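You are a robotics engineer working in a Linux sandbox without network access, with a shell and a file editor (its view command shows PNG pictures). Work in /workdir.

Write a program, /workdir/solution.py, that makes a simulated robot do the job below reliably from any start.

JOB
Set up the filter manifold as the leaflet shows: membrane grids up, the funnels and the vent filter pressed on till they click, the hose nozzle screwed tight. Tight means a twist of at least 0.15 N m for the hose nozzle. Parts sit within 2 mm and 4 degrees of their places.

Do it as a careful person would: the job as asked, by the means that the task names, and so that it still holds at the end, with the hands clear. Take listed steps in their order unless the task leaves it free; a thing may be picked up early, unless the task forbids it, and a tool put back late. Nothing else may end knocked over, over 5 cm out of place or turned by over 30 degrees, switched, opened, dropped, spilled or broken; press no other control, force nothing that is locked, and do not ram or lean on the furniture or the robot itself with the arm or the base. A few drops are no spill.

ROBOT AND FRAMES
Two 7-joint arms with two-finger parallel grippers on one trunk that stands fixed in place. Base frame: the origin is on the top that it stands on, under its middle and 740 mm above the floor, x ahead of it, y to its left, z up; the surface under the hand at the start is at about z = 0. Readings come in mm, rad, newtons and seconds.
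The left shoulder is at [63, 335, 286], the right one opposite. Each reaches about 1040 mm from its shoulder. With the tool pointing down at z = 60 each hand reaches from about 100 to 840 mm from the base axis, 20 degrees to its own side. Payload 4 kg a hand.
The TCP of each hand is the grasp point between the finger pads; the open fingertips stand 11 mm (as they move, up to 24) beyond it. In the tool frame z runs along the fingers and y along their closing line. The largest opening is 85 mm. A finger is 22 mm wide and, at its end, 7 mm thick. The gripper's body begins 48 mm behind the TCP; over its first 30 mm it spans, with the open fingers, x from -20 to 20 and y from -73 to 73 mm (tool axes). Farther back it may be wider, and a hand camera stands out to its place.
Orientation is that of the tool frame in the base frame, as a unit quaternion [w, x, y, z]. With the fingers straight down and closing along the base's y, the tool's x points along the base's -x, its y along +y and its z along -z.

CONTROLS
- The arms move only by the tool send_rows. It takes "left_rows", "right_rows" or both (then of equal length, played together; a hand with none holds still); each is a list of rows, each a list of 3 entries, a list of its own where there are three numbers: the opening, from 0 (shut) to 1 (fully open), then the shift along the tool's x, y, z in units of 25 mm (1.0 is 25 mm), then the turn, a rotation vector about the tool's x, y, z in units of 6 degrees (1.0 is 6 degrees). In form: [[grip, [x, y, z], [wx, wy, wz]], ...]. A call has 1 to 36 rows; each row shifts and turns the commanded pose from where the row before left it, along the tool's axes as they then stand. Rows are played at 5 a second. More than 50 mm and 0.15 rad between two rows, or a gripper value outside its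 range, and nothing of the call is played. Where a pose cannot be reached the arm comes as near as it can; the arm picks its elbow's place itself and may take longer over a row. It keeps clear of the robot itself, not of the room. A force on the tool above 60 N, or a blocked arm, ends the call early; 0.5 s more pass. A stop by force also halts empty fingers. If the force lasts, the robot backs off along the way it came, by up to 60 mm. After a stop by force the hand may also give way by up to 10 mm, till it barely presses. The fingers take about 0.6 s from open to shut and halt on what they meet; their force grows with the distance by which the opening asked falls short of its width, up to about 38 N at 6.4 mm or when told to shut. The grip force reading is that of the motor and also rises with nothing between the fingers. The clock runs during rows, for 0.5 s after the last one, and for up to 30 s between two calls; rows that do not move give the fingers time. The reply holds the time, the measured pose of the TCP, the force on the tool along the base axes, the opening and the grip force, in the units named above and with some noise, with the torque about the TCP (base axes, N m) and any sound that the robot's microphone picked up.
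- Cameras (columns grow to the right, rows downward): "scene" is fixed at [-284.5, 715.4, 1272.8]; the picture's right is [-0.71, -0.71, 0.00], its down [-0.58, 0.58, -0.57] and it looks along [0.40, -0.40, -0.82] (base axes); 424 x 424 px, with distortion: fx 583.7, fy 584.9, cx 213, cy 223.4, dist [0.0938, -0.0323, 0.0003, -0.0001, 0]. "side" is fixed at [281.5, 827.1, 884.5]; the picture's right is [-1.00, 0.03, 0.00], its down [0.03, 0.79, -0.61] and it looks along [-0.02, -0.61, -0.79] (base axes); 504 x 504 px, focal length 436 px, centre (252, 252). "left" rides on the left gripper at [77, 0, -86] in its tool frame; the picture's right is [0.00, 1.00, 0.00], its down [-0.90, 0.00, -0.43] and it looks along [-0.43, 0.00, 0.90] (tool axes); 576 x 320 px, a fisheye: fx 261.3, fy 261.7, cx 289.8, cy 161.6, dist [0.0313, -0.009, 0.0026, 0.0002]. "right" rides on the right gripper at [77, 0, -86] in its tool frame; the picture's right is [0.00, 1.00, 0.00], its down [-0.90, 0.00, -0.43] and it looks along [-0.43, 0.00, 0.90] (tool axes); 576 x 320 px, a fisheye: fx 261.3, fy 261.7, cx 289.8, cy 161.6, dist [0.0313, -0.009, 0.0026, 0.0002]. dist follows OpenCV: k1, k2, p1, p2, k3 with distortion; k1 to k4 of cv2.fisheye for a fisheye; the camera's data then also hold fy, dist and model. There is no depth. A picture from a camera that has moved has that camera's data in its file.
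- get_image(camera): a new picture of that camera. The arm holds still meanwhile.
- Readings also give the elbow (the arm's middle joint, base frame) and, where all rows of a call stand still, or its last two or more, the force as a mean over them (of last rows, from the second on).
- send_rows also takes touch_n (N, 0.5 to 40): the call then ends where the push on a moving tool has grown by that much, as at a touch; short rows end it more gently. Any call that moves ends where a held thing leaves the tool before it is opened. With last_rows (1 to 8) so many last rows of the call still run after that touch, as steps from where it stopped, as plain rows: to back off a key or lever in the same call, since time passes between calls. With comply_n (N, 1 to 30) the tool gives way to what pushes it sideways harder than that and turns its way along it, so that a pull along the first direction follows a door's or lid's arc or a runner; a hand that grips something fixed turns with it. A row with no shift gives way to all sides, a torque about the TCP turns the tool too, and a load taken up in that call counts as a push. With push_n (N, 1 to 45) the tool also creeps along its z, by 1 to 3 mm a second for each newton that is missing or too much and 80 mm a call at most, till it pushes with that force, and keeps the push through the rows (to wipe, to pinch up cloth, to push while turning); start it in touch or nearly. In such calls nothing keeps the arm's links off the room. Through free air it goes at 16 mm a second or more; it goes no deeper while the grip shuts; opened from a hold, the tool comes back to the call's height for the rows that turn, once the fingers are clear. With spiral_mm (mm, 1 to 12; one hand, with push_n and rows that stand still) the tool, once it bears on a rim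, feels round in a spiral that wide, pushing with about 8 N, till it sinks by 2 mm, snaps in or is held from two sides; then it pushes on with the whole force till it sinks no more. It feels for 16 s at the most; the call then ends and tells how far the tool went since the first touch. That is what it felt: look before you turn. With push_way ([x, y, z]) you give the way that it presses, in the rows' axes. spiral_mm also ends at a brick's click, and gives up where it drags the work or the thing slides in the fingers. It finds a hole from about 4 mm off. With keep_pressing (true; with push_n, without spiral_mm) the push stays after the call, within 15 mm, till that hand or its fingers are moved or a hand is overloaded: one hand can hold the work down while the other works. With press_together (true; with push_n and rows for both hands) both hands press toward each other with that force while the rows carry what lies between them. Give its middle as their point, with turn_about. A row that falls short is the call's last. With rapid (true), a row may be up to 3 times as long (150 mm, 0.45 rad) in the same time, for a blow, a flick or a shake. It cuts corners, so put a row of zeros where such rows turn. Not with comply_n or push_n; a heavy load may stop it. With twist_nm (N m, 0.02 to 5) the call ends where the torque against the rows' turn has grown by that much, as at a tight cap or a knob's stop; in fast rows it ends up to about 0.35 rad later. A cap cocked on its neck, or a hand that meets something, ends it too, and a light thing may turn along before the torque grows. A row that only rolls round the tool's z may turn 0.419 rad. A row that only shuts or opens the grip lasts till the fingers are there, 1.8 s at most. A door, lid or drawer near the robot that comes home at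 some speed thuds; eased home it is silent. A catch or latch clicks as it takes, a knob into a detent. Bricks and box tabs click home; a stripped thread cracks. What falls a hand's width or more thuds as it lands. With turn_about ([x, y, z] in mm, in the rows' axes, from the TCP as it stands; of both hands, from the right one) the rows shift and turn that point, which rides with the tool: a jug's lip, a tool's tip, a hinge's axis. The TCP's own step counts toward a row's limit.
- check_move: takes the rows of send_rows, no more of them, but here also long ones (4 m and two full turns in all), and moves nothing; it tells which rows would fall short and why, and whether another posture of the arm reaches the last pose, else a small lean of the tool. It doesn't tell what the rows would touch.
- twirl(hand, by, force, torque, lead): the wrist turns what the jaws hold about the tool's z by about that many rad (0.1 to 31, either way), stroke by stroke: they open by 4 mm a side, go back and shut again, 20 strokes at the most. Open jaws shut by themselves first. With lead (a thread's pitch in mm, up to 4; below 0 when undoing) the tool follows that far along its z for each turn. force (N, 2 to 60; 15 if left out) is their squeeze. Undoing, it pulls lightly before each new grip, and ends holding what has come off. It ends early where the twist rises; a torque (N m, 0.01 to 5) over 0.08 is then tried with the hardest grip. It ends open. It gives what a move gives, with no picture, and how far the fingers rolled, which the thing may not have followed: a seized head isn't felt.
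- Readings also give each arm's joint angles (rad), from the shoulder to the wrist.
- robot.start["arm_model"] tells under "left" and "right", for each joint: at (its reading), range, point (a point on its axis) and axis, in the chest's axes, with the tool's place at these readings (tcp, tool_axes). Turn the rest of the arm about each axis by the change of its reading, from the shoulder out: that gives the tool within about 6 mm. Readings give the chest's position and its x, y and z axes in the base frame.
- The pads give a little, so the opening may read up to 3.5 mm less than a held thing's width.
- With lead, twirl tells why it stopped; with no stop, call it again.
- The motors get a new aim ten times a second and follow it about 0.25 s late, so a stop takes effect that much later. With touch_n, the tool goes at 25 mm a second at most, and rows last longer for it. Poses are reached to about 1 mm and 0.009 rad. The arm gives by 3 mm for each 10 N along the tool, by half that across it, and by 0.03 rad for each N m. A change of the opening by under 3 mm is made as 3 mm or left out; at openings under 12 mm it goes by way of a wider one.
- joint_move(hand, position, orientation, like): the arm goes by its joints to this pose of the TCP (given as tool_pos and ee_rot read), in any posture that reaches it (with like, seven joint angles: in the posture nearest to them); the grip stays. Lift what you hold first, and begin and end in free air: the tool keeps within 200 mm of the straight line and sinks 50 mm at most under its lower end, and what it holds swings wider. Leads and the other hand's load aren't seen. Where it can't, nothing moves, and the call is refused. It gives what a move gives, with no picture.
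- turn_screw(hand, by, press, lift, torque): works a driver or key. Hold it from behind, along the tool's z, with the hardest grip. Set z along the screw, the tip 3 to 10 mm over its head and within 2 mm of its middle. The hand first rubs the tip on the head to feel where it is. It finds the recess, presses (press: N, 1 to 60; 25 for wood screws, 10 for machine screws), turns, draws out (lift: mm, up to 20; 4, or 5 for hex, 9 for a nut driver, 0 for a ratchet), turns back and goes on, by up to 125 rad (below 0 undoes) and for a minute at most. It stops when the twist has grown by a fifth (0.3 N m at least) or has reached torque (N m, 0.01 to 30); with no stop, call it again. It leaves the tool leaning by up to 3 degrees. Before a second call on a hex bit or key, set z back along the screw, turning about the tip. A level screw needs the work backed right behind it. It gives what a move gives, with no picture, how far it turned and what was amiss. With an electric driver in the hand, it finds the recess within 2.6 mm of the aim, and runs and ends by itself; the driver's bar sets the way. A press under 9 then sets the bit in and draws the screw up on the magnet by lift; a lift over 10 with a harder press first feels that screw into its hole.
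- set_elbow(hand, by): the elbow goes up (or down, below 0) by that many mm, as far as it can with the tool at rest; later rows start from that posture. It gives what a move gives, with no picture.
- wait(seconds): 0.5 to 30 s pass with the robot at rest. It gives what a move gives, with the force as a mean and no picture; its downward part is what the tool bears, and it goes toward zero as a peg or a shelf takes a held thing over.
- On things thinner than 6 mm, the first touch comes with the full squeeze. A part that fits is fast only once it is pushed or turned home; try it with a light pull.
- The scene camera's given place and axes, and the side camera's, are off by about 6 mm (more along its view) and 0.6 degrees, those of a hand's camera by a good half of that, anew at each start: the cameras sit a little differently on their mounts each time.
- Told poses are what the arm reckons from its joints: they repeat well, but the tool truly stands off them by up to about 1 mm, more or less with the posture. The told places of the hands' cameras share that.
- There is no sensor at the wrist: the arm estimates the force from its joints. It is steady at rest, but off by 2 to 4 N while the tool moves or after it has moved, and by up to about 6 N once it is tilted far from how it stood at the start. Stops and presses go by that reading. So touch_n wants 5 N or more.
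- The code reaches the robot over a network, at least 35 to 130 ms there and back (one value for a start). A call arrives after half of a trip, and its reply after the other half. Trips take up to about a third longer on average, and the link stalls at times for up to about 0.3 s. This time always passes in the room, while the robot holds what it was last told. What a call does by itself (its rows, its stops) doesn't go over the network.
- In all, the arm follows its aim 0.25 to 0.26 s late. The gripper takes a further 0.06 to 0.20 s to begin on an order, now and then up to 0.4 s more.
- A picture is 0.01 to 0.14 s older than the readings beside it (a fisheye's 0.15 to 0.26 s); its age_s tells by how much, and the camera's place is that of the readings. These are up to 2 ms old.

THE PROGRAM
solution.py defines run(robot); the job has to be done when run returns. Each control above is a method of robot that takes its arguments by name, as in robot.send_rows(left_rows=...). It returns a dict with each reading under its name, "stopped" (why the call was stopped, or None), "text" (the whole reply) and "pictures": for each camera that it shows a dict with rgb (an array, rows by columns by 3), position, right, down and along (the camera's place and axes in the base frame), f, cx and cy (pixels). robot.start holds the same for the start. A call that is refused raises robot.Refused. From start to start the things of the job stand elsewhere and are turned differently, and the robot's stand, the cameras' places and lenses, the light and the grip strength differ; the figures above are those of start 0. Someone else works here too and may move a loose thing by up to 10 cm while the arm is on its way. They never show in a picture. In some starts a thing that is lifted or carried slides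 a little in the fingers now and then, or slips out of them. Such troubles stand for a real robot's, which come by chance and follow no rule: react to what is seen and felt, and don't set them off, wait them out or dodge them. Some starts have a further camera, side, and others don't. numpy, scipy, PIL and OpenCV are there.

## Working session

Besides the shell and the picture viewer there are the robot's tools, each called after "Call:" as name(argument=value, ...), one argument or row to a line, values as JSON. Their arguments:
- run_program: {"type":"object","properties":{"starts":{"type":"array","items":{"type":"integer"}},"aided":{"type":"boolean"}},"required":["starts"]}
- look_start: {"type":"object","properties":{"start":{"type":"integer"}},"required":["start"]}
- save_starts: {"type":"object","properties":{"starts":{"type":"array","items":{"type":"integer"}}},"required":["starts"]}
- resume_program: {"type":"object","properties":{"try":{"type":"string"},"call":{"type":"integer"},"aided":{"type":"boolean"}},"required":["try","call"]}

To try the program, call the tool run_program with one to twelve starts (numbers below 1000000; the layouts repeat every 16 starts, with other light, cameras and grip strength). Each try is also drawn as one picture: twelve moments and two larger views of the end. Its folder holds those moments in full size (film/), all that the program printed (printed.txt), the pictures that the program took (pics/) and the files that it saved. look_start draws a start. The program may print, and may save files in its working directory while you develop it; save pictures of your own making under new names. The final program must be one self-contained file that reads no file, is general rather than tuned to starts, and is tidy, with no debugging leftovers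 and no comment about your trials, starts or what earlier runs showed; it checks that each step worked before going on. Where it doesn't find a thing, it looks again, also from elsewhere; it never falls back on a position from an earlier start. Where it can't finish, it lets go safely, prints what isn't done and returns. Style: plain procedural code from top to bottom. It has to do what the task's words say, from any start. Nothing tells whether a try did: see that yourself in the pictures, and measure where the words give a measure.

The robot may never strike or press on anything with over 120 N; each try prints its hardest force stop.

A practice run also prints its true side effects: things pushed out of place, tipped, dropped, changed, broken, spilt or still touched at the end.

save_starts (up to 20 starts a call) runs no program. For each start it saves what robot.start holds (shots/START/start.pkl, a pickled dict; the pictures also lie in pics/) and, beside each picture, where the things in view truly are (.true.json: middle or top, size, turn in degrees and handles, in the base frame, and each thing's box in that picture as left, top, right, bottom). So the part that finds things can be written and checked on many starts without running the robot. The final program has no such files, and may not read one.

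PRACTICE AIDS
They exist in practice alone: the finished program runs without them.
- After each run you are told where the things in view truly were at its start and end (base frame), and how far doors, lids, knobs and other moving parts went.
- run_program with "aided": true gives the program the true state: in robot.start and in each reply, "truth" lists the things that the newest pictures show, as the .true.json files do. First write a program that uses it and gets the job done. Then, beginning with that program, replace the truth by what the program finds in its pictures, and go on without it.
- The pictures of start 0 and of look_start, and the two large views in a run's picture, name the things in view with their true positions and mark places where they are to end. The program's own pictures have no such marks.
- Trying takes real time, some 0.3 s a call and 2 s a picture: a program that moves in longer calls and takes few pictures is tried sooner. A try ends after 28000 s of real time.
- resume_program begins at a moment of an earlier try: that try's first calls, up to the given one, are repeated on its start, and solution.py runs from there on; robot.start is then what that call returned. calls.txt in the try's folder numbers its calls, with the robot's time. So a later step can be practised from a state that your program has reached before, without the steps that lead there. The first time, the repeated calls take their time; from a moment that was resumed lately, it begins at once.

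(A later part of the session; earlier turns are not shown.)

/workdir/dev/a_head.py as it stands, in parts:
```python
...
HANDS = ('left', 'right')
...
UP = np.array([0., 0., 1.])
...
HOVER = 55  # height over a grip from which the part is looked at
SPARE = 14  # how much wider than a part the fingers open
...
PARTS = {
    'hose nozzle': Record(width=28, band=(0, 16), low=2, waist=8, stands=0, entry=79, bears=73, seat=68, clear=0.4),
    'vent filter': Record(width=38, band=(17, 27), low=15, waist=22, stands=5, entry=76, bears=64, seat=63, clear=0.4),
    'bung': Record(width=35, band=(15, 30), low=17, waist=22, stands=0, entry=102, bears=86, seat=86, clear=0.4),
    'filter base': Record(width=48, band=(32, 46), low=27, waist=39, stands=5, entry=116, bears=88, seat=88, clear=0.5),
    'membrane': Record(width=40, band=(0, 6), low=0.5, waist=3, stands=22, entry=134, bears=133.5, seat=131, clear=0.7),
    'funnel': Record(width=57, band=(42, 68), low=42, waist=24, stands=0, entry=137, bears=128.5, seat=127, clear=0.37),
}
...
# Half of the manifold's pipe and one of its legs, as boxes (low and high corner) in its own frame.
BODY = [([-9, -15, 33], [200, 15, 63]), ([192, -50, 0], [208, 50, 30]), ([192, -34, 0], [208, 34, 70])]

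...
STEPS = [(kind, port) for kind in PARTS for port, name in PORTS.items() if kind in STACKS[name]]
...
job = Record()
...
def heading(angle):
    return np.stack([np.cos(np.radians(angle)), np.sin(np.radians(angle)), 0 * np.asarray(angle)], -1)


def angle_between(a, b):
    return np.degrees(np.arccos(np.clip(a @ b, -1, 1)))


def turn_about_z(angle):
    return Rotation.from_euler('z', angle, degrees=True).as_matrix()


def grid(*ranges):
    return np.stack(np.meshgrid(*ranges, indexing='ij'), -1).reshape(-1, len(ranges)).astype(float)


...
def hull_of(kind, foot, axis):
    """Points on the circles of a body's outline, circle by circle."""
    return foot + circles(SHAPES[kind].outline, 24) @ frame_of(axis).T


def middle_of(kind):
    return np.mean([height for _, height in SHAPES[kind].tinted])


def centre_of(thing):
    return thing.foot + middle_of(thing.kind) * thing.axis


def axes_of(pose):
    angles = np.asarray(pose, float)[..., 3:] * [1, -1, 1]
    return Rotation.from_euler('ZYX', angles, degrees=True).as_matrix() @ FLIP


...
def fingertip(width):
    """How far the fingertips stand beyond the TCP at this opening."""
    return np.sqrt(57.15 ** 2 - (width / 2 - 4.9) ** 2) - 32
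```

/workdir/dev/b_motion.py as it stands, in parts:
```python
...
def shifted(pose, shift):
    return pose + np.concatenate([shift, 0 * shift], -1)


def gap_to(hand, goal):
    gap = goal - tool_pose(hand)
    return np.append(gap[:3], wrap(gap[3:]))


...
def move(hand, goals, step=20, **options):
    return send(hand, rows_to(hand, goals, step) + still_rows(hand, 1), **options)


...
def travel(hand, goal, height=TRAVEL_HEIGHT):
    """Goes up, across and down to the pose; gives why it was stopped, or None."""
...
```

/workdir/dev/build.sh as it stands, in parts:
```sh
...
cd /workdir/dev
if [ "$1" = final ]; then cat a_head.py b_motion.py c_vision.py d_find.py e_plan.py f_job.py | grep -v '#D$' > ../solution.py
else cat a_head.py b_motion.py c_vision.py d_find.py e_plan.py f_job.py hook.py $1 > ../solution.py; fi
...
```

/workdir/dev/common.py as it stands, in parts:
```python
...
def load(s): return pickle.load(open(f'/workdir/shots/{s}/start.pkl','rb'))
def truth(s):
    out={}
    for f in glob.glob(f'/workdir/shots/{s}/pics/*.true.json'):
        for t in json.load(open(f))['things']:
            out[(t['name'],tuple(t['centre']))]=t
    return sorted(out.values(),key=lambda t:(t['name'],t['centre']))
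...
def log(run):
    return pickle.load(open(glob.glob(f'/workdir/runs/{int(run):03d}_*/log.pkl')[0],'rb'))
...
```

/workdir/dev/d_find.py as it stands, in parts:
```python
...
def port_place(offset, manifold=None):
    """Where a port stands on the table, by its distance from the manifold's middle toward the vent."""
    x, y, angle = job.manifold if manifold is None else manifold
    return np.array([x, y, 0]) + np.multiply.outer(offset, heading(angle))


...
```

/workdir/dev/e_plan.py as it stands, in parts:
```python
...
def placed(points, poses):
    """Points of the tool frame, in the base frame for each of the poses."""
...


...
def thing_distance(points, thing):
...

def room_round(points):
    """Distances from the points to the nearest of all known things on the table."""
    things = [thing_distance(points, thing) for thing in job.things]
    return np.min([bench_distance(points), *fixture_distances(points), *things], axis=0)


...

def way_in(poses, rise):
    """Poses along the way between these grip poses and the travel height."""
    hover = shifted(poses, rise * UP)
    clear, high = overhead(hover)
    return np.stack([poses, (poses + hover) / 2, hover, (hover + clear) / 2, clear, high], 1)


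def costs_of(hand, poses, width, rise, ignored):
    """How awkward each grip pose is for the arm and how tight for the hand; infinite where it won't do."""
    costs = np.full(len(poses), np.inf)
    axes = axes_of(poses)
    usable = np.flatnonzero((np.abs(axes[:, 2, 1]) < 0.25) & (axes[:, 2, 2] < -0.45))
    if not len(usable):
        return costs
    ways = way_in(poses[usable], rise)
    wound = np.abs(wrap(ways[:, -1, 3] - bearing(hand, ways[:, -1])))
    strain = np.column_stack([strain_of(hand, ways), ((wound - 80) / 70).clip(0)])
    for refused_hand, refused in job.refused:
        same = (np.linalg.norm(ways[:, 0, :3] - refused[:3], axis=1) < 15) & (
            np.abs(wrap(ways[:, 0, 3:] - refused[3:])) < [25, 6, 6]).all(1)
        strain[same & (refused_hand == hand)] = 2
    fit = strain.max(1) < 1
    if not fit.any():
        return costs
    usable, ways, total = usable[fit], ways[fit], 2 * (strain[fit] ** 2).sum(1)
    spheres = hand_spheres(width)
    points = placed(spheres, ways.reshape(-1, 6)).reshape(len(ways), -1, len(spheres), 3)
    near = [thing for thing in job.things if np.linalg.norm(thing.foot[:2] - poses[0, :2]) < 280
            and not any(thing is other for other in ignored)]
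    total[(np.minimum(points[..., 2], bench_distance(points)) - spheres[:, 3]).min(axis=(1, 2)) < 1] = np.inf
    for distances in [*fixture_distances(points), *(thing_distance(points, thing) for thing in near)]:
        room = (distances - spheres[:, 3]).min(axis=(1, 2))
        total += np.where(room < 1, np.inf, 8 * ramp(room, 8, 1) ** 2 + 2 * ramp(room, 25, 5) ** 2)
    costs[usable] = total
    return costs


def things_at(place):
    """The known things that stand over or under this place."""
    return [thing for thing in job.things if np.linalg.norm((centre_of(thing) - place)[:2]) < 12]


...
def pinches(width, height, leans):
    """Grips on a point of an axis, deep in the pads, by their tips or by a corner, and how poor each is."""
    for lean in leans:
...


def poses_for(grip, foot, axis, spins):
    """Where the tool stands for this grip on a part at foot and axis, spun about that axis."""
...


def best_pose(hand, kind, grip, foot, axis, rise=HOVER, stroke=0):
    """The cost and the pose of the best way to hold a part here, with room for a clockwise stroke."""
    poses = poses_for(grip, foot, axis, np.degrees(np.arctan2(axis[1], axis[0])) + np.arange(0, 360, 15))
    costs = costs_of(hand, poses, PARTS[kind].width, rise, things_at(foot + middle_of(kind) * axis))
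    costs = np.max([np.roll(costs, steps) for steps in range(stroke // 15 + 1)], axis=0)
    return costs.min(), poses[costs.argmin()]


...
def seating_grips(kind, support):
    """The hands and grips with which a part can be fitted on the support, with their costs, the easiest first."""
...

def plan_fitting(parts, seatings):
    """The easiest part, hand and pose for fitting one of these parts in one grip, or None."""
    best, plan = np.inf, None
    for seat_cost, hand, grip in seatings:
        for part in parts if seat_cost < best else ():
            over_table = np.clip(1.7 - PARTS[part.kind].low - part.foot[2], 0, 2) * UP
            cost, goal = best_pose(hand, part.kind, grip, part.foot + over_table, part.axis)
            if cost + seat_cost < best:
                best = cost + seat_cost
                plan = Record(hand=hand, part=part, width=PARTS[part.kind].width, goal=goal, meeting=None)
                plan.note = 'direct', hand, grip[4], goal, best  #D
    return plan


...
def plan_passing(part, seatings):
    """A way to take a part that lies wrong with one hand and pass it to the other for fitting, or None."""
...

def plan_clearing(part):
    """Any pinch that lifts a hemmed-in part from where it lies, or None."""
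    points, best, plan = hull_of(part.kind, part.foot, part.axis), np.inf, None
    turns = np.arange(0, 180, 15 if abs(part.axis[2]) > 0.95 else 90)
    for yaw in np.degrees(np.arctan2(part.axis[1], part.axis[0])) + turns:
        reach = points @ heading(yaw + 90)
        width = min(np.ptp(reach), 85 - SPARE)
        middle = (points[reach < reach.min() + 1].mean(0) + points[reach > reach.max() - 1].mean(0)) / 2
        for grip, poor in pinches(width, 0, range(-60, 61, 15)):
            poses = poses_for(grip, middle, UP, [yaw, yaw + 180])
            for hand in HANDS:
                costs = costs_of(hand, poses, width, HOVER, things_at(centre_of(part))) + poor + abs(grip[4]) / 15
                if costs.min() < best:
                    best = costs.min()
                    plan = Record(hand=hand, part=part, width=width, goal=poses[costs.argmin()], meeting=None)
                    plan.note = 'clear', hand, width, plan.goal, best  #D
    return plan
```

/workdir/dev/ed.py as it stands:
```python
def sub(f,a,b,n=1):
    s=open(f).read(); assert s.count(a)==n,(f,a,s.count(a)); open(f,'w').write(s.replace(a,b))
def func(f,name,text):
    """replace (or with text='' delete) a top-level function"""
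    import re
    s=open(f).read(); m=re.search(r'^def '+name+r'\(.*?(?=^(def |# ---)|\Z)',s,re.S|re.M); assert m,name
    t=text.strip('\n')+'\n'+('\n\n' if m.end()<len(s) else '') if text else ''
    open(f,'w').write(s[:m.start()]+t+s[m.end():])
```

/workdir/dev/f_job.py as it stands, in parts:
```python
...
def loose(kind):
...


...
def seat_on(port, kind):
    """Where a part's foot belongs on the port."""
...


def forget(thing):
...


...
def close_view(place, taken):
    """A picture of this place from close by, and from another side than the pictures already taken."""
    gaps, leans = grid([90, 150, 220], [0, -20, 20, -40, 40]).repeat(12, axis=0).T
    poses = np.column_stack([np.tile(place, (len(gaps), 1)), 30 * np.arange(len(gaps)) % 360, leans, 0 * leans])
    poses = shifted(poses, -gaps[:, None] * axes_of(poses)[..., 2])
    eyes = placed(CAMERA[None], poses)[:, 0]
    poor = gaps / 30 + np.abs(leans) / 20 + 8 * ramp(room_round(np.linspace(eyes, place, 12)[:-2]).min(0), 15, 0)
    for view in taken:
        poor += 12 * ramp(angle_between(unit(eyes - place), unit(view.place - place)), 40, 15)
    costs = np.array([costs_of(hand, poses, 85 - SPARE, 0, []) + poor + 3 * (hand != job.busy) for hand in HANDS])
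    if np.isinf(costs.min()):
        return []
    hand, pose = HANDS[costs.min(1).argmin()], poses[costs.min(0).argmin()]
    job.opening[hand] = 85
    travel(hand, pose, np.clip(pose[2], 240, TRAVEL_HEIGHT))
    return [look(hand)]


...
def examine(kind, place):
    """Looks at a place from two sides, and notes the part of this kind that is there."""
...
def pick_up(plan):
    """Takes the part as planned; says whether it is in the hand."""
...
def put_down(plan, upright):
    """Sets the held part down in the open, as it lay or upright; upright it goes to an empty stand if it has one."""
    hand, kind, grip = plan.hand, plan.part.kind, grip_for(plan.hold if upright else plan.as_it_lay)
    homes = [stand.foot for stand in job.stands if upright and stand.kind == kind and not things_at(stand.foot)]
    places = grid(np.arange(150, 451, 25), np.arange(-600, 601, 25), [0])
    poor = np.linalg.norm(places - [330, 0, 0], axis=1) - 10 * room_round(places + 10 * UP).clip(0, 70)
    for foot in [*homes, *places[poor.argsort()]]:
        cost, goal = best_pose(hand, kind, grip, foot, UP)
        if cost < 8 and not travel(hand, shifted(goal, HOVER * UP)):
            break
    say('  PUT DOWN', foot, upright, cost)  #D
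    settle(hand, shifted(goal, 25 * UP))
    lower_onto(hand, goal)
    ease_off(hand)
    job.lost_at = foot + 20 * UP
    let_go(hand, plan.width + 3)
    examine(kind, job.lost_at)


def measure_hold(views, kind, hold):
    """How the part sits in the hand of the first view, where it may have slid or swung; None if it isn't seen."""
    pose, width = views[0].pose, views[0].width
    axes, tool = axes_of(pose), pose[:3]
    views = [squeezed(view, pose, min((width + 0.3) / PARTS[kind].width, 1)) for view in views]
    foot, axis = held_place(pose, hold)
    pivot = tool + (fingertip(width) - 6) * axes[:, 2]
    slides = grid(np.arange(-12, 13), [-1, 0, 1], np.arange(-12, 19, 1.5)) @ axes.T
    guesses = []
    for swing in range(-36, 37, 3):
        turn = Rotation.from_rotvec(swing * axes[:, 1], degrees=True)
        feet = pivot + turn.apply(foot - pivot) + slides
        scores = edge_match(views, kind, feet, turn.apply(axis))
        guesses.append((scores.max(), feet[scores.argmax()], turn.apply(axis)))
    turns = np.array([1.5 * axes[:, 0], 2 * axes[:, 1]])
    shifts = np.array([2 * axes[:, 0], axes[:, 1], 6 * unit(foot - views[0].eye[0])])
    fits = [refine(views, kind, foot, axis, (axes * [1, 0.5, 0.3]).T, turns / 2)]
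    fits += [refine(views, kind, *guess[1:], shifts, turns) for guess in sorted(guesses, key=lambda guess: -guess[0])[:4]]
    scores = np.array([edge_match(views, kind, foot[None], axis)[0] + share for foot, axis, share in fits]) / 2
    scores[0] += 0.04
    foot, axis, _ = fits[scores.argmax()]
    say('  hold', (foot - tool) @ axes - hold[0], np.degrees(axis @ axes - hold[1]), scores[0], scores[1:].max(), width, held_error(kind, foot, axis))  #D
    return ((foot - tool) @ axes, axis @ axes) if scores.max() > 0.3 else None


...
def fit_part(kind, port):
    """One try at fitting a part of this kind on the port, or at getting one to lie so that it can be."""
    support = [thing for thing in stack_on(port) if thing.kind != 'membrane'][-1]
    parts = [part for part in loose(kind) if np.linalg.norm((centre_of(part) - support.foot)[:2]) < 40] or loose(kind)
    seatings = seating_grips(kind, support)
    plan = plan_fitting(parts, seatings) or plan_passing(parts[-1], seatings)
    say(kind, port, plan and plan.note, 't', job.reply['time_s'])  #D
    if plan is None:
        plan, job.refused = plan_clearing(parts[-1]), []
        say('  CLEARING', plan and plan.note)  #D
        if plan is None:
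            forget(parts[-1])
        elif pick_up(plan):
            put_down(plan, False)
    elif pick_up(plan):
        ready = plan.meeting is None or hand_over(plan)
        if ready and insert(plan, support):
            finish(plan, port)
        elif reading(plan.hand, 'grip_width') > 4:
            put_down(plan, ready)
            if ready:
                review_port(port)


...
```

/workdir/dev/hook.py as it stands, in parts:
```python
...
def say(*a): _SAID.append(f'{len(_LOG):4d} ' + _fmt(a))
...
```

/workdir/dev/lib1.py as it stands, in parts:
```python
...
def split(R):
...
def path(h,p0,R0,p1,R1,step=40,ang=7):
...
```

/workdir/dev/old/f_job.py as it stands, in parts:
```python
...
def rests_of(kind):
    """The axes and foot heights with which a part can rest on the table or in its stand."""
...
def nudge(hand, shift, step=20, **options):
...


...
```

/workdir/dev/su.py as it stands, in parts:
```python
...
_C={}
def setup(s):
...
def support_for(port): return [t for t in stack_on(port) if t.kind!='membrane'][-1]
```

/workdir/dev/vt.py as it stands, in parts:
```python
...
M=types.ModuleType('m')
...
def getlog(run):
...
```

```bash
cat > /tmp/e32.py <<'EOF'
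from ed import *
sub('a_head.py',"seat=127, clear=0.37)","seat=127, clear=0.35)")
sub('e_plan.py','''def things_at(place):''','''def open_places():
    """Places on the table, those first that are roomy and within easy reach."""
    places = grid(np.arange(150, 451, 25), np.arange(-600, 601, 25), [0])
    poor = np.linalg.norm(places - [330, 0, 0], axis=1) - 10 * room_round(places + 10 * UP).clip(0, 70)
    return places[poor.argsort()]


def things_at(place):''')
sub('e_plan.py','''def room_round(points):
    """Distances from the points to the nearest of all known things on the table."""
    things = [thing_distance(points, thing) for thing in job.things]
''','''def room_round(points, ignored=None):
    """Distances from the points to the nearest of all known things on the table."""
    things = [thing_distance(points, thing) for thing in job.things if thing is not ignored]
''')
sub('e_plan.py','''def plan_fitting(parts, seatings):''','''def standing_grips(kind):
    """The hands and slanting pinches with which a part can be stood upright in the open, with their costs."""
    part, place = PARTS[kind], open_places()[0]
    grips = [] if part.stands else pinches(part.width, part.waist, (-56, -48, -40, 40, 48, 56))
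    return [(best_pose(hand, kind, grip, place, UP)[0] + poor, hand, grip) for grip, poor in grips for hand in HANDS]


def plan_fitting(parts, seatings):''')
open('e_plan.py','a').write('''

def plan_shoving(part):
    """The shove with the fingertips that brings a hemmed-in part farthest into the open, or None."""
    points, best, plan = hull_of(part.kind, part.foot, part.axis), np.inf, None
    centre, lowest = (points.min(0) + points.max(0)) / 2, points[:, 2].min()
    poses = np.pad(grid(np.arange(0, 360, 30), np.arange(-60, 61, 20), [0]), ((0, 0), (3, 0)))
    corners = placed(grid([-11, 11], [-SPARE, SPARE], [fingertip(0)]), poses)
    for way in heading(np.arange(0, 360, 20)):
        behind = centre + (((points - centre) @ way).min() - 3) * way - corners.mean(1)
        behind -= ((corners - corners.mean(1, keepdims=True)) @ way).max(1)[:, None] * way
        behind[:, 2] = (2 * lowest + centre[2]) / 3 + 1 - corners[..., 2].min(1)
        starts = shifted(poses, behind)
        costs = np.array([costs_of(hand, starts, 0, 0, []) + np.abs(poses[:, 4]) / 30 for hand in HANDS])
        for length in range(15, 91, 15):
            if np.isinf(costs.min()) or room_round(points + length * way + UP, part).min() < -2:
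                break
            costs = np.maximum(costs, [costs_of(hand, shifted(starts, length * way), 0, 0, [part]) for hand in HANDS])
            gain = room_round(centre + length * way + [[0, 0, 0], [0, 0, 40], [0, 0, 90]], part).clip(0, 70).sum() / 5
            if costs.min() - gain < best:
                best = costs.min() - gain
                plan = Record(hand=HANDS[costs.min(1).argmin()], goal=starts[costs.min(0).argmin()], shift=length * way)
    return plan
''')
f='f_job.py'
sub(f,'''    places = grid(np.arange(150, 451, 25), np.arange(-600, 601, 25), [0])
    poor = np.linalg.norm(places - [330, 0, 0], axis=1) - 10 * room_round(places + 10 * UP).clip(0, 70)
    for foot in [*homes, *places[poor.argsort()]]:''','''    for foot in [*homes, *open_places()]:''')
sub(f,'''def measure_hold(''','''def shove(part):
    """Pushes a part that can't be gripped toward the open table, and looks where it went."""
    plan = plan_shoving(part)
    say('  SHOVE', plan and (plan.hand, plan.goal, plan.shift))  #D
    forget(part)
    if plan:
        job.opening[plan.hand], back = SPARE, -50 * axes_of(plan.goal)[:, 2]
        if not (travel(plan.hand, shifted(plan.goal, back)) or move(plan.hand, plan.goal, 5, touch_n=10)):
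            nudge(plan.hand, plan.shift, 4, touch_n=10)
        job.lost_at = job.lost_at - gap_to(plan.hand, plan.goal)[:3] * [1, 1, 0]
        nudge(plan.hand, back, 10)
    examine(part.kind, job.lost_at)


def free_up(part):
    """Gets a part that can't be fitted as it lies to stand upright, or at least to lie in the open."""
    standing = abs(part.axis[2]) < 0.7 and plan_fitting([part], standing_grips(part.kind))
    plan, job.refused = standing or plan_clearing(part), []
    say('  FREE UP', bool(standing), plan and plan.note)  #D
    if plan is None:
        shove(part)
    elif pick_up(plan):
        put_down(plan, bool(standing))


def measure_hold(''')
sub(f,'''        plan, job.refused = plan_clearing(parts[-1]), []
        say('  CLEARING', plan and plan.note)  #D
        if plan is None:
            forget(parts[-1])
        elif pick_up(plan):
            put_down(plan, False)
''','''        free_up(parts[-1])
''')
EOF
cd /workdir/dev && PYTHONPATH=. python3 /tmp/e32.py; export OMP_NUM_THREADS=1 OPENBLAS_NUM_THREADS=1; cat > t35.py <<'EOF'
from su import *
from collections import Counter
M.say=lambda *a: None
seed=int(sys.argv[1]); rng=np.random.default_rng(seed); N=int(sys.argv[2]); C=Counter(); t0=time.time()
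def classify(part,seatings):
    if plan_fitting([part],seatings): return 'fit'
    if plan_passing(part,seatings): return 'pass'
    if abs(part.axis[2])<.7 and plan_fitting([part],standing_grips(part.kind)): return 'stand'
    if plan_clearing(part): return 'clear'
for n in range(N):
    s=int(rng.integers(16)); setup(s)
    k=int(rng.integers(len(STEPS))); kind,port=STEPS[k]
    for kk,pp in STEPS[:k]:
        p=loose(kk)[0]; p.foot=seat_on(pp,kk); p.port=pp; job.things=[t for t in job.things if t is not p]+[p]
    p=loose(kind)[0]; forget(p)
    while True:
        R=rests_of(kind)[1 if PARTS[kind].stands else 0:]
        tilts=sorted({round(a[2],2) for a,h in R}); tl=tilts[rng.integers(len(tilts))]; R=[r for r in R if round(r[0][2],2)==tl]
        a,h=R[rng.integers(len(R))]
        c=port_place(port)+np.append(rng.normal(0,70,2),0); foot=np.append((c-middle_of(kind)*a)[:2],h)
        if room_round(hull_of(kind,foot,a)+UP).min()>0 and room_round((foot+middle_of(kind)*a)[None]).min()>0: break
    part=Record(kind=kind,foot=foot,axis=a,port=None); job.things.append(part)
    seat=seating_grips(kind,support_for(port)); r=[classify(part,seat)]
    local=(centre_of(part)-port_place(0))@turn_about_z(job.manifold[2])
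    for _ in range(3):
        if r[-1]: break
        t1=time.time(); pl=plan_shoving(part); r[-1]='shove%d(%.0fs)'%(np.linalg.norm(pl.shift),time.time()-t1) if pl else 'NONE'
        if not pl: break
        part.foot=part.foot+pl.shift*(1-3/np.linalg.norm(pl.shift)); r.append(classify(part,seat))
    C[r[0][:5]]+=1
    if r[0] not in ('fit','pass'): print(s,kind,port,'tilt',round(angle_between(a,UP)),local.round(),centre_of(part)[:2].round(),r,flush=True)
print(C,time.time()-t0)
EOF
(timeout 560 python3 t35.py 1 60 > /tmp/a.txt 2>&1 &  timeout 560 python3 t35.py 2 60 > /tmp/b.txt 2>&1; wait); cat /tmp/a.txt /tmp/b.txt
```

```text
4 bung 0 tilt 68 [-22.  48.  16.] [143. -34.] ['shove15(4s)', 'shove15(4s)', 'shove15(3s)', None]
1 filter base -100 tilt 90 [-139.  -44.   24.] [ 270. -222.] ['clear']
5 funnel -100 tilt 89 [-97.  -6.  28.] [198.  65.] ['clear']
13 bung -100 tilt 68 [-42.  40.  16.] [215. 174.] ['clear']
3 funnel -100 tilt 0 [-97.  22.  34.] [ 196. -184.] ['clear']
14 hose nozzle -165 tilt 90 [-267.   30.   14.] [ 236. -171.] ['clear']
15 bung 100 tilt 180 [86. -9. 15.] [207. 159.] ['shove30(4s)', 'shove29(5s)', 'shove15(6s)', None]
2 membrane 0 tilt 0 [-50.  -0.   3.] [239.  56.] ['shove15(5s)', 'shove15(5s)', 'shove15(5s)', None]
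4 bung 0 tilt 0 [-29. -18.  14.] [181. -29.] ['shove14(6s)', 'shove30(5s)', 'NONE']
5 bung 0 tilt 180 [39. -9. 15.] [184. 218.] ['shove29(5s)', 'shove15(5s)', 'shove14(4s)', None]
8 funnel 0 tilt 0 [54. 18. 34.] [215. 162.] ['clear']
8 funnel 100 tilt 89 [141.  86.  28.] [158. 273.] ['shove15(3s)', 'shove15(3s)', 'shove15(2s)', None]
14 hose nozzle -165 tilt 90 [-32. 106.  14.] [148.  60.] ['clear']
9 membrane 100 tilt 0 [93. 23.  3.] [194. -13.] ['shove30(4s)', 'shove15(3s)', 'shove15(4s)', None]
2 hose nozzle -165 tilt 109 [-134.   -6.   13.] [247. -40.] ['shove15(4s)', 'shove14(3s)', 'shove15(4s)', None]
10 hose nozzle -165 tilt 90 [-290.  -39.   14.] [ 266. -283.] ['stand']
9 funnel -100 tilt 0 [-68.  23.  34.] [ 161. -200.] ['clear']
13 funnel 100 tilt 0 [40. 39. 34.] [253. 275.] ['shove14(4s)', 'shove14(4s)', 'shove15(3s)', None]
Counter({'pass': 27, 'fit': 15, 'shove': 9, 'clear': 8, 'stand': 1}) 327.6055836677551
13 bung 0 tilt 180 [-173.   14.   15.] [241.  37.] ['shove14(3s)', 'NONE']
4 bung 100 tilt 68 [148.  34.  16.] [203. 163.] ['clear']
11 filter base 100 tilt 180 [167.  41.   7.] [211. 163.] ['shove15(2s)', 'shove15(2s)', 'shove15(2s)', None]
15 hose nozzle -165 tilt 109 [-143.  -16.   13.] [213. -52.] ['shove15(4s)', 'shove15(4s)', 'shove15(3s)', None]
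9 membrane 0 tilt 180 [59. 18.  3.] [207. -78.] ['shove15(5s)', 'shove15(5s)', 'shove30(6s)', None]
6 filter base 0 tilt 90 [-50.  69.  24.] [131.  63.] ['clear']
13 membrane -100 tilt 180 [-9. 24.  3.] [168. 210.] ['shove30(4s)', 'shove45(5s)', 'shove59(9s)', 'pass']
12 filter base -100 tilt 90 [-116.  -45.   24.] [ 297. -227.] ['shove90(3s)', 'fit']
12 membrane -100 tilt 180 [-54.   5.   3.] [ 217. -253.] ['shove15(4s)', 'shove30(3s)', 'shove30(4s)', None]
1 filter base -100 tilt 58 [-63.  49.  24.] [ 172. -152.] ['clear']
0 bung 0 tilt 0 [-53.   5.  14.] [194.  61.] ['shove14(5s)', 'shove15(5s)', 'shove14(5s)', None]
7 hose nozzle -165 tilt 90 [-85.  -5.  14.] [204. 171.] ['shove29(5s)', 'shove29(6s)', 'shove14(4s)', None]
10 funnel 0 tilt 0 [132.  27.  34.] [185. 136.] ['clear']
1 bung 0 tilt 180 [-11.   4.  15.] [218. -83.] ['shove15(5s)', 'shove15(5s)', 'shove14(5s)', None]
14 funnel 0 tilt 89 [-11.  57.  28.] [196.  84.] ['clear']
9 vent filter 165 tilt 47 [208. -69.  17.] [281.  65.] ['clear']
7 membrane 0 tilt 0 [-118.  -34.    3.] [282. 168.] ['shove90(10s)', 'fit']
10 vent filter 165 tilt 47 [251.  66.  17.] [142. 253.] ['clear']
13 bung -100 tilt 0 [-40.  -6.  14.] [291. 244.] ['shove15(4s)', 'shove29(4s)', 'shove90(6s)', 'clear']
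10 bung 0 tilt 68 [-52.  35.  16.] [174.   8.] ['shove60(4s)', 'pass']
7 membrane 0 tilt 180 [-74.  18.   3.] [235. 156.] ['shove29(7s)', 'shove15(5s)', 'shove14(6s)', None]
Counter({'pass': 21, 'fit': 18, 'shove': 14, 'clear': 7}) 404.273389339447
```

```bash
cd /workdir/dev; cat > t36.py <<'EOF'
from vt import *
for d in sorted(glob.glob('/workdir/runs/0[01]*')):
    run=d.split('/')[-1]
    if not os.path.exists(d+'/log.pkl') or int(run[:3])<11: continue
    L=getlog(run); s=int(run.split('start')[1])%16
    m=[t for t in truth(s) if 'manif' in t['name']][0]; R=turn_about_z(m['yaw']+180); c=np.array([*m['centre'][:2],0])
    out=[]
    for i,l in enumerate(L):
        if 'left the tool' in (l[2].get('stopped') or ''):
            h='left' if 'left_rows' in l[1] else 'right'; p=np.array(l[2][h+'_tool_pos'])
            out.append((i,((p-c)@R).round().astype(int).tolist(),l[3][-3:-1] if len(l)>3 else ''))
    print(run,len(L),out)
EOF
python3 t36.py | sed "s/'//g" | cut -c1-330; grep -h -A14 DROPPED /workdir/runs/017*/said.txt | grep -E "DROPPED|examine" | cut -c1-170 | head -50
```

```text
011_start32 334 []
012_start32 240 []
013_start32 528 []
013_start41 588 []
014_start33 374 [(280, [1, 25, 253], [travel:270, move:191])]
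014_start34 602 []
014_start35 547 []
014_start36 344 [(60, [-157, -177, 206], [line_up:973, travel:267])]
014_start37 544 []
014_start38 608 []
014_start39 579 [(481, [96, 18, 225], [travel:270, move:191])]
014_start40 564 [(463, [-126, -58, 299], [line_up:973, travel:267])]
015_start40 21 []
016_start42 1295 [(1151, [-31, -153, 401], [fit_part:1470, hand_over:1289])]
016_start43 683 [(543, [-2, 25, 202], [travel:321, move:222]), (655, [-12, -3, 164], [pick_up:1184, set_opening:242])]
016_start44 1164 []
016_start45 770 [(574, [-109, -2, 163], [pick_up:1184, set_opening:242]), (712, [-469, -76, 190], [carry:1305, travel:318])]
017_start48 875 [(95, [-138, -2, 148], [travel:323, send:1607]), (148, [158, -3, 123], [move:227, send:1607]), (349, [-99, -1, 147], [move:227, send:1607])]
017_start49 383 [(68, [-164, 3, 118], [move:227, send:1607]), (147, [156, 1, 163], [travel:323, send:1607]), (220, [144, 15, 161], [travel:323, send:1607])]
017_start50 252 [(95, [-106, -164, 128], [travel:323, send:1607]), (128, [-102, -179, 82], [move:227, send:1611]), (152, [-125, -167, 79], [move:227, send:1611])]
017_start51 903 [(70, [-136, 11, 151], [travel:323, send:1607]), (149, [169, 4, 161], [travel:323, send:1607]), (305, [235, 100, 153], [travel:323, send:1607]), (418, [159, -106, 166], [travel:323, send:1607]), (494, [86, -114, 379], [move:227, send:1611]), (627, [-101, 0, 163], [move:227, send:1607]), (769, [-102, 2, 204], [mov
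019_start53 902 []
  96   DROPPED hose nozzle carry [206.9 -31.9 148.2]
 116   examine hose nozzle [262.0 -30.0 17.5] [262.0 -31.9 -0.67] [-0.00 -0.00 1.00] 0.74 err [0.90 0.10 -0.70] tilt 0 0
 149   DROPPED vent filter near [223.6 263.9 122.8]
 169   examine vent filter [254.0 610.0 25.0] [251.4 614.6 62.4] [0.00 0.00 -1.00] 0.86 err [0.40 0.70 -0.10] tilt 180 0
 350   DROPPED bung near [208.1 6.8 147.4]
  69   DROPPED hose nozzle near [226.3 -249.0 110.9]
  86   examine hose nozzle [325.0 0.00 20.0] [325.5 -0.08 0.09] [-0.00 0.00 1.00] 0.78 err [0.40 -2.0 0.10] tilt 0 0
 148   DROPPED vent filter carry [205.5 70.0 162.8]
 166   examine vent filter [72.0 98.0 17.6] [80.0 111.3 31.5] [-0.42 -0.59 -0.69] 0.75 err [-0.40 0.10 -2.0] tilt 134 133
 221   DROPPED bung carry [191.6 56.4 161.1]
 240   examine bung [180.0 60.0 15.9] [177.0 75.1 13.9] [0.23 -0.97 -0.01] 0.61 err [1.5 -1.5 -3.2] tilt 90 90
  96   DROPPED hose nozzle carry [415.6 3.0 126.5]
 117   examine hose nozzle [430.0 8.0 17.5] [429.2 6.4 -0.52] [0.00 0.00 1.00] 0.77 err [0.30 0.40 -0.50] tilt 0 0
 139   examine hose nozzle [430.0 7.5 17.5] [412.3 11.0 15.1] [0.29 -0.96 -0.05] 0.54 err [0.30 1.9 0.10] tilt 93 90
 162   examine hose nozzle [417.0 -6.9 13.9] [413.2 -23.2 27.5] [-0.77 -0.13 0.63] 0.04 err [27.0 15.1 26.6] tilt 51 90
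  71   DROPPED hose nozzle carry [205.1 -223.6 151.0]
  95   examine hose nozzle [366.0 -148.0 12.8] [376.6 -160.1 18.3] [-0.50 0.81 -0.31] 0.56 err [1.1 -0.00 -0.20] tilt 108 108
 150   DROPPED vent filter carry [228.2 81.4 161.4]
 172   examine vent filter [116.0 16.0 17.6] [133.0 12.9 31.4] [-0.76 0.13 -0.64] 0.70 err [0.00 -0.10 0.00] tilt 130 49
 306   DROPPED bung carry [135.6 152.1 153.5]
 327   examine bung [120.0 192.0 14.5] [120.5 192.1 -0.03] [0.00 -0.00 1.00] 0.80 err [-1.5 0.10 -0.00] tilt 0 0
 419   DROPPED filter base carry [336.9 65.4 166.2]
 437   examine filter base [344.0 -8.0 7.0] [345.0 -7.1 46.4] [-0.02 -0.03 -1.00] 0.80 err [1.6 1.3 0.50] tilt 178 180
 628   DROPPED membrane near [217.9 -189.1 162.6]
 647   examine membrane [462.0 -196.0 25.0] [469.2 -211.5 48.0] [-0.35 -0.91 0.24] 0.44 err [250.2 -26.3 -85.3] tilt 76 0
 653   examine membrane [470.0 -238.0 25.0] [478.6 -221.6 47.7] [-0.68 0.67 0.29] 0.42 err [258.6 -31.6 -85.4] tilt 73 0
 660   examine membrane [440.0 -88.0 25.0] [447.7 -91.0 30.8] [1.00 -0.05 0.01] 0.40 err [232.7 96.9 -103.1] tilt 89 0
 770   DROPPED funnel near [215.6 -189.8 203.8]
 793   examine funnel [140.0 -186.0 35.5] [137.9 -184.9 67.6] [0.01 -0.02 -1.00] 0.55 err [0.30 -0.60 -0.40] tilt 179 180
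```

```bash
cat > /tmp/e33.py <<'EOF'
from ed import *
sub('a_head.py',"BODY = [([-9, -15, 33], [200, 15, 63]), ([192, -50, 0], [208, 50, 30]), ([192, -34, 0], [208, 34, 70])]",
"""BODY = [([-9, -10.5, 33], [200, 10.5, 63]), ([-9, -15, 37.5], [200, 15, 63]),
        ([192, -50, 0], [208, 50, 30]), ([192, -34, 0], [208, 34, 70])]""")
f='e_plan.py'
sub(f,'''def way_in(poses, rise):
    """Poses along the way between these grip poses and the travel height."""
    hover = shifted(poses, rise * UP)''','''def way_in(poses, lift):
    """Poses along the way from these grip poses, first by the lift and then on to the travel height."""
    hover = shifted(poses, lift)''')
sub(f,"def costs_of(hand, poses, width, rise, ignored):","def costs_of(hand, poses, width, lift, ignored):")
sub(f,"way_in(poses[usable], rise)","way_in(poses[usable], lift)")
sub(f,"PARTS[kind].width, rise, things_at","PARTS[kind].width, rise * UP, things_at")
sub(f,"costs_of(hand, starts, 0, 0, [])","costs_of(hand, starts, 0, 0 * UP, [])")
sub(f,"length * way), 0, 0, [part])","length * way), 0, 0 * UP, [part])")
sub('f_job.py',"85 - SPARE, 0, [])","85 - SPARE, 0 * UP, [])")
func(f,'plan_clearing','''
def plan_clearing(part):
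    """Any pinch that lifts a hemmed-in part from where it lies, or draws it out sideways; or None."""
    points, best, plan = hull_of(part.kind, part.foot, part.axis), np.inf, None
    lifts = [lift for lift in (HOVER * UP, *(60 * heading(np.arange(0, 360, 30)) + 2 * UP))
             if room_round(points + np.linspace([0.2 * lift, lift], [lift, lift + 99 * UP], 8)[:, :, None], part).min() > -1]
    turns = np.arange(0, 180, 15 if abs(part.axis[2]) > 0.95 else 90)
    for yaw in np.degrees(np.arctan2(part.axis[1], part.axis[0])) + turns:
        reach = points @ heading(yaw + 90)
        width = min(np.ptp(reach), 85 - SPARE)
        middle = (points[reach < reach.min() + 1].mean(0) + points[reach > reach.max() - 1].mean(0)) / 2
        grips, poor = map(np.array, zip(*pinches(width, 0, range(-60, 61, 15))))
        poses = np.vstack([poses_for(grip, middle, UP, [yaw, yaw + 180]) for grip in grips])
        for hand in HANDS:
            for lift in lifts:
                costs = costs_of(hand, poses, width, lift, things_at(centre_of(part)))
                costs += poor.repeat(2) + np.abs(poses[:, 4]) / 15 + 3 * (lift[2] < HOVER)
                if costs.min() < best:
                    best = costs.min()
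                    plan = Record(hand=hand, part=part, width=width, goal=poses[costs.argmin()], lift=lift, meeting=None)
                    plan.note = 'clear', hand, width, plan.goal, lift, best  #D
    return plan
''')
EOF
cd /workdir/dev && cp e_plan.py /tmp/e_plan_bak.py && PYTHONPATH=. python3 /tmp/e33.py; export OMP_NUM_THREADS=1 OPENBLAS_NUM_THREADS=1; cat > t37.py <<'EOF'
# collect hemmed-in cases once
from su import *
M.say=lambda *a: None
seed=int(sys.argv[1]); rng=np.random.default_rng(seed); N=int(sys.argv[2]); out=[]; t0=time.time(); n=0
while time.time()-t0<N:
    n+=1
    s=int(rng.integers(16)); setup(s)
    k=int(rng.integers(len(STEPS))); kind,port=STEPS[k]
    for kk,pp in STEPS[:k]:
        p=loose(kk)[0]; p.foot=seat_on(pp,kk); p.port=pp; job.things=[t for t in job.things if t is not p]+[p]
    p=loose(kind)[0]; forget(p)
    while True:
        R=rests_of(kind)[1 if PARTS[kind].stands else 0:]
        tilts=sorted({round(a[2],2) for a,h in R}); tl=tilts[rng.integers(len(tilts))]; R=[r for r in R if round(r[0][2],2)==tl]
        a,h=R[rng.integers(len(R))]
        c=port_place(port)+np.append(rng.normal(0,80,2),0); foot=np.append((c-middle_of(kind)*a)[:2],h)
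        H=hull_of(kind,foot,a); H=np.linspace(H,np.roll(H,24,0),6)
        if room_round(H+UP).min()>0 and room_round((foot+middle_of(kind)*a)[None]).min()>0: break
    part=Record(kind=kind,foot=foot,axis=a,port=None); job.things.append(part)
    seat=seating_grips(kind,support_for(port))
    if not (plan_fitting([part],seat) or plan_passing(part,seat)): out.append((s,port,pickle.dumps({k:v for k,v in vars(job).items()})))
pickle.dump(out,open(f'/tmp/hem{seed}.pkl','wb')); print(n,len(out))
EOF
(python3 t37.py 1 240 &  python3 t37.py 2 240; wait)
cat > t38.py <<'EOF'
from su import *
from collections import Counter
M.say=lambda *a: None
C=Counter()
for n,(s,port,st) in enumerate(pickle.load(open(f'/tmp/hem{sys.argv[1]}.pkl','rb'))):
    if len(sys.argv)>2 and str(n) not in sys.argv[2:]: continue
    vars(job).update(pickle.loads(st)); part=job.things[-1]; t0=time.time()
    local=(centre_of(part)-port_place(0))@turn_about_z(job.manifold[2])
    r='stand' if abs(part.axis[2])<.7 and plan_fitting([part],standing_grips(part.kind)) else None
    if not r:
        p=plan_clearing(part); r=p and ('lift' if p.lift[2]>5 else 'draw')
    C[r]+=1
    if not r: print(n,'L',s,part.kind,'tilt',round(angle_between(part.axis,UP)),'local',local.round(),'at',centre_of(part)[:2].round(),round(time.time()-t0),flush=True)
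print(C)
EOF
(timeout 320 python3 t38.py 1 > /tmp/a.txt 2>&1 &  timeout 320 python3 t38.py 2 > /tmp/b.txt 2>&1; wait); cat /tmp/a.txt /tmp/b.txt
```

```text
164 51
150 37
0 L 6 membrane tilt 0 local [  6. -23.   3.] at [231. 104.] 8
1 L 15 bung tilt 68 local [116. -19.  16.] at [214. 227.] 2
3 L 15 bung tilt 180 local [ 84. -10.  15.] at [208. 194.] 8
4 L 2 membrane tilt 0 local [-57.  -0.   3.] at [251.  49.] 8
5 L 1 bung tilt 90 local [-56.  25.  17.] at [ 196. -143.] 2
6 L 10 filter base tilt 180 local [155. -20.   7.] at [232. 161.] 3
7 L 15 bung tilt 180 local [-149.  -12.   15.] at [234. -37.] 7
9 L 7 bung tilt 0 local [-164.   15.   14.] at [185.  52.] 6
10 L 9 membrane tilt 0 local [92. 27.  3.] at [174. -40.] 6
11 L 2 hose nozzle tilt 109 local [-130.   -7.   13.] at [259. -23.] 2
13 L 10 membrane tilt 180 local [-9. 58.  3.] at [160.  -6.] 11
14 L 2 hose nozzle tilt 109 local [-174.   29.   13.] at [224. -68.] 1
19 L 5 membrane tilt 0 local [ 96. -24.   3.] at [228. 257.] 5
20 L 7 bung tilt 68 local [47. 21. 16.] at [201. 263.] 1
22 L 8 bung tilt 180 local [-116.  -13.   15.] at [255.  -6.] 10
23 L 14 membrane tilt 0 local [128. -13.   3.] at [258. 227.] 6
24 L 15 membrane tilt 0 local [-75.  31.   3.] at [184.  32.] 8
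25 L 7 membrane tilt 180 local [-90.  17.   3.] at [191. 126.] 7
28 L 5 membrane tilt 0 local [-149.   42.    3.] at [146.  16.] 5
29 L 10 membrane tilt 0 local [-75.   9.   3.] at [210. -70.] 10
32 L 13 membrane tilt 180 local [72. 15.  3.] at [251. 285.] 6
35 L 7 funnel tilt 89 local [ 6. 47. 28.] at [171. 225.] 2
36 L 6 membrane tilt 180 local [103. -21.   3.] at [242. 201.] 7
Counter({None: 23, 'draw': 7, 'lift': 5, 'stand': 2})
1 L 8 membrane tilt 180 local [ 22. -18.   3.] at [253. 132.] 9
2 L 1 membrane tilt 180 local [ -4. -19.   3.] at [236. -88.] 9
4 L 12 membrane tilt 180 local [-48.   6.   3.] at [ 228. -247.] 6
6 L 0 bung tilt 0 local [-61.   5.  14.] at [204.  45.] 10
7 L 7 hose nozzle tilt 90 local [-74.  -6.  14.] at [215. 140.] 2
9 L 9 filter base tilt 90 local [-167.  -42.   24.] at [ 215. -305.] 1
13 L 1 membrane tilt 0 local [  5. -11.   3.] at [227. -81.] 9
18 L 7 bung tilt 68 local [132.  80.  16.] at [152. 354.] 1
20 L 5 membrane tilt 0 local [118.  76.   3.] at [131. 285.] 5
25 L 7 filter base tilt 58 local [18. 42. 24.] at [177. 237.] 1
26 L 15 membrane tilt 180 local [-135.  -21.    3.] at [242. -22.] 7
27 L 12 membrane tilt 0 local [-142.   78.    3.] at [ 160. -344.] 4
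29 L 6 hose nozzle tilt 0 local [-227.   -3.   17.] at [ 179. -123.] 6
30 L 3 membrane tilt 0 local [-168.   19.    3.] at [ 195. -255.] 4
33 L 1 hose nozzle tilt 109 local [-113.   40.   13.] at [ 185. -202.] 2
35 L 11 hose nozzle tilt 90 local [-117.   -7.   14.] at [ 233. -119.] 2
37 L 13 membrane tilt 180 local [44. 34.  3.] at [229. 258.] 5
38 L 3 filter base tilt 90 local [-5. 39. 24.] at [183. -91.] 2
39 L 0 bung tilt 90 local [-128.  124.   17.] at [ 82. -15.] 2
41 L 2 bung tilt 180 local [-34. -12.  15.] at [263.  72.] 9
42 L 11 membrane tilt 180 local [-57.  -9.   3.] at [237. -59.] 10
45 L 11 membrane tilt 180 local [-90.  15.   3.] at [212. -91.] 10
46 L 10 bung tilt 180 local [40. -9. 15.] at [225.  46.] 9
47 L 4 bung tilt 68 local [106.  19.  16.] at [208. 118.] 2
48 L 15 bung tilt 90 local [81. 35. 17.] at [164. 187.] 2
Counter({None: 25, 'lift': 13, 'draw': 12, 'stand': 1})
```

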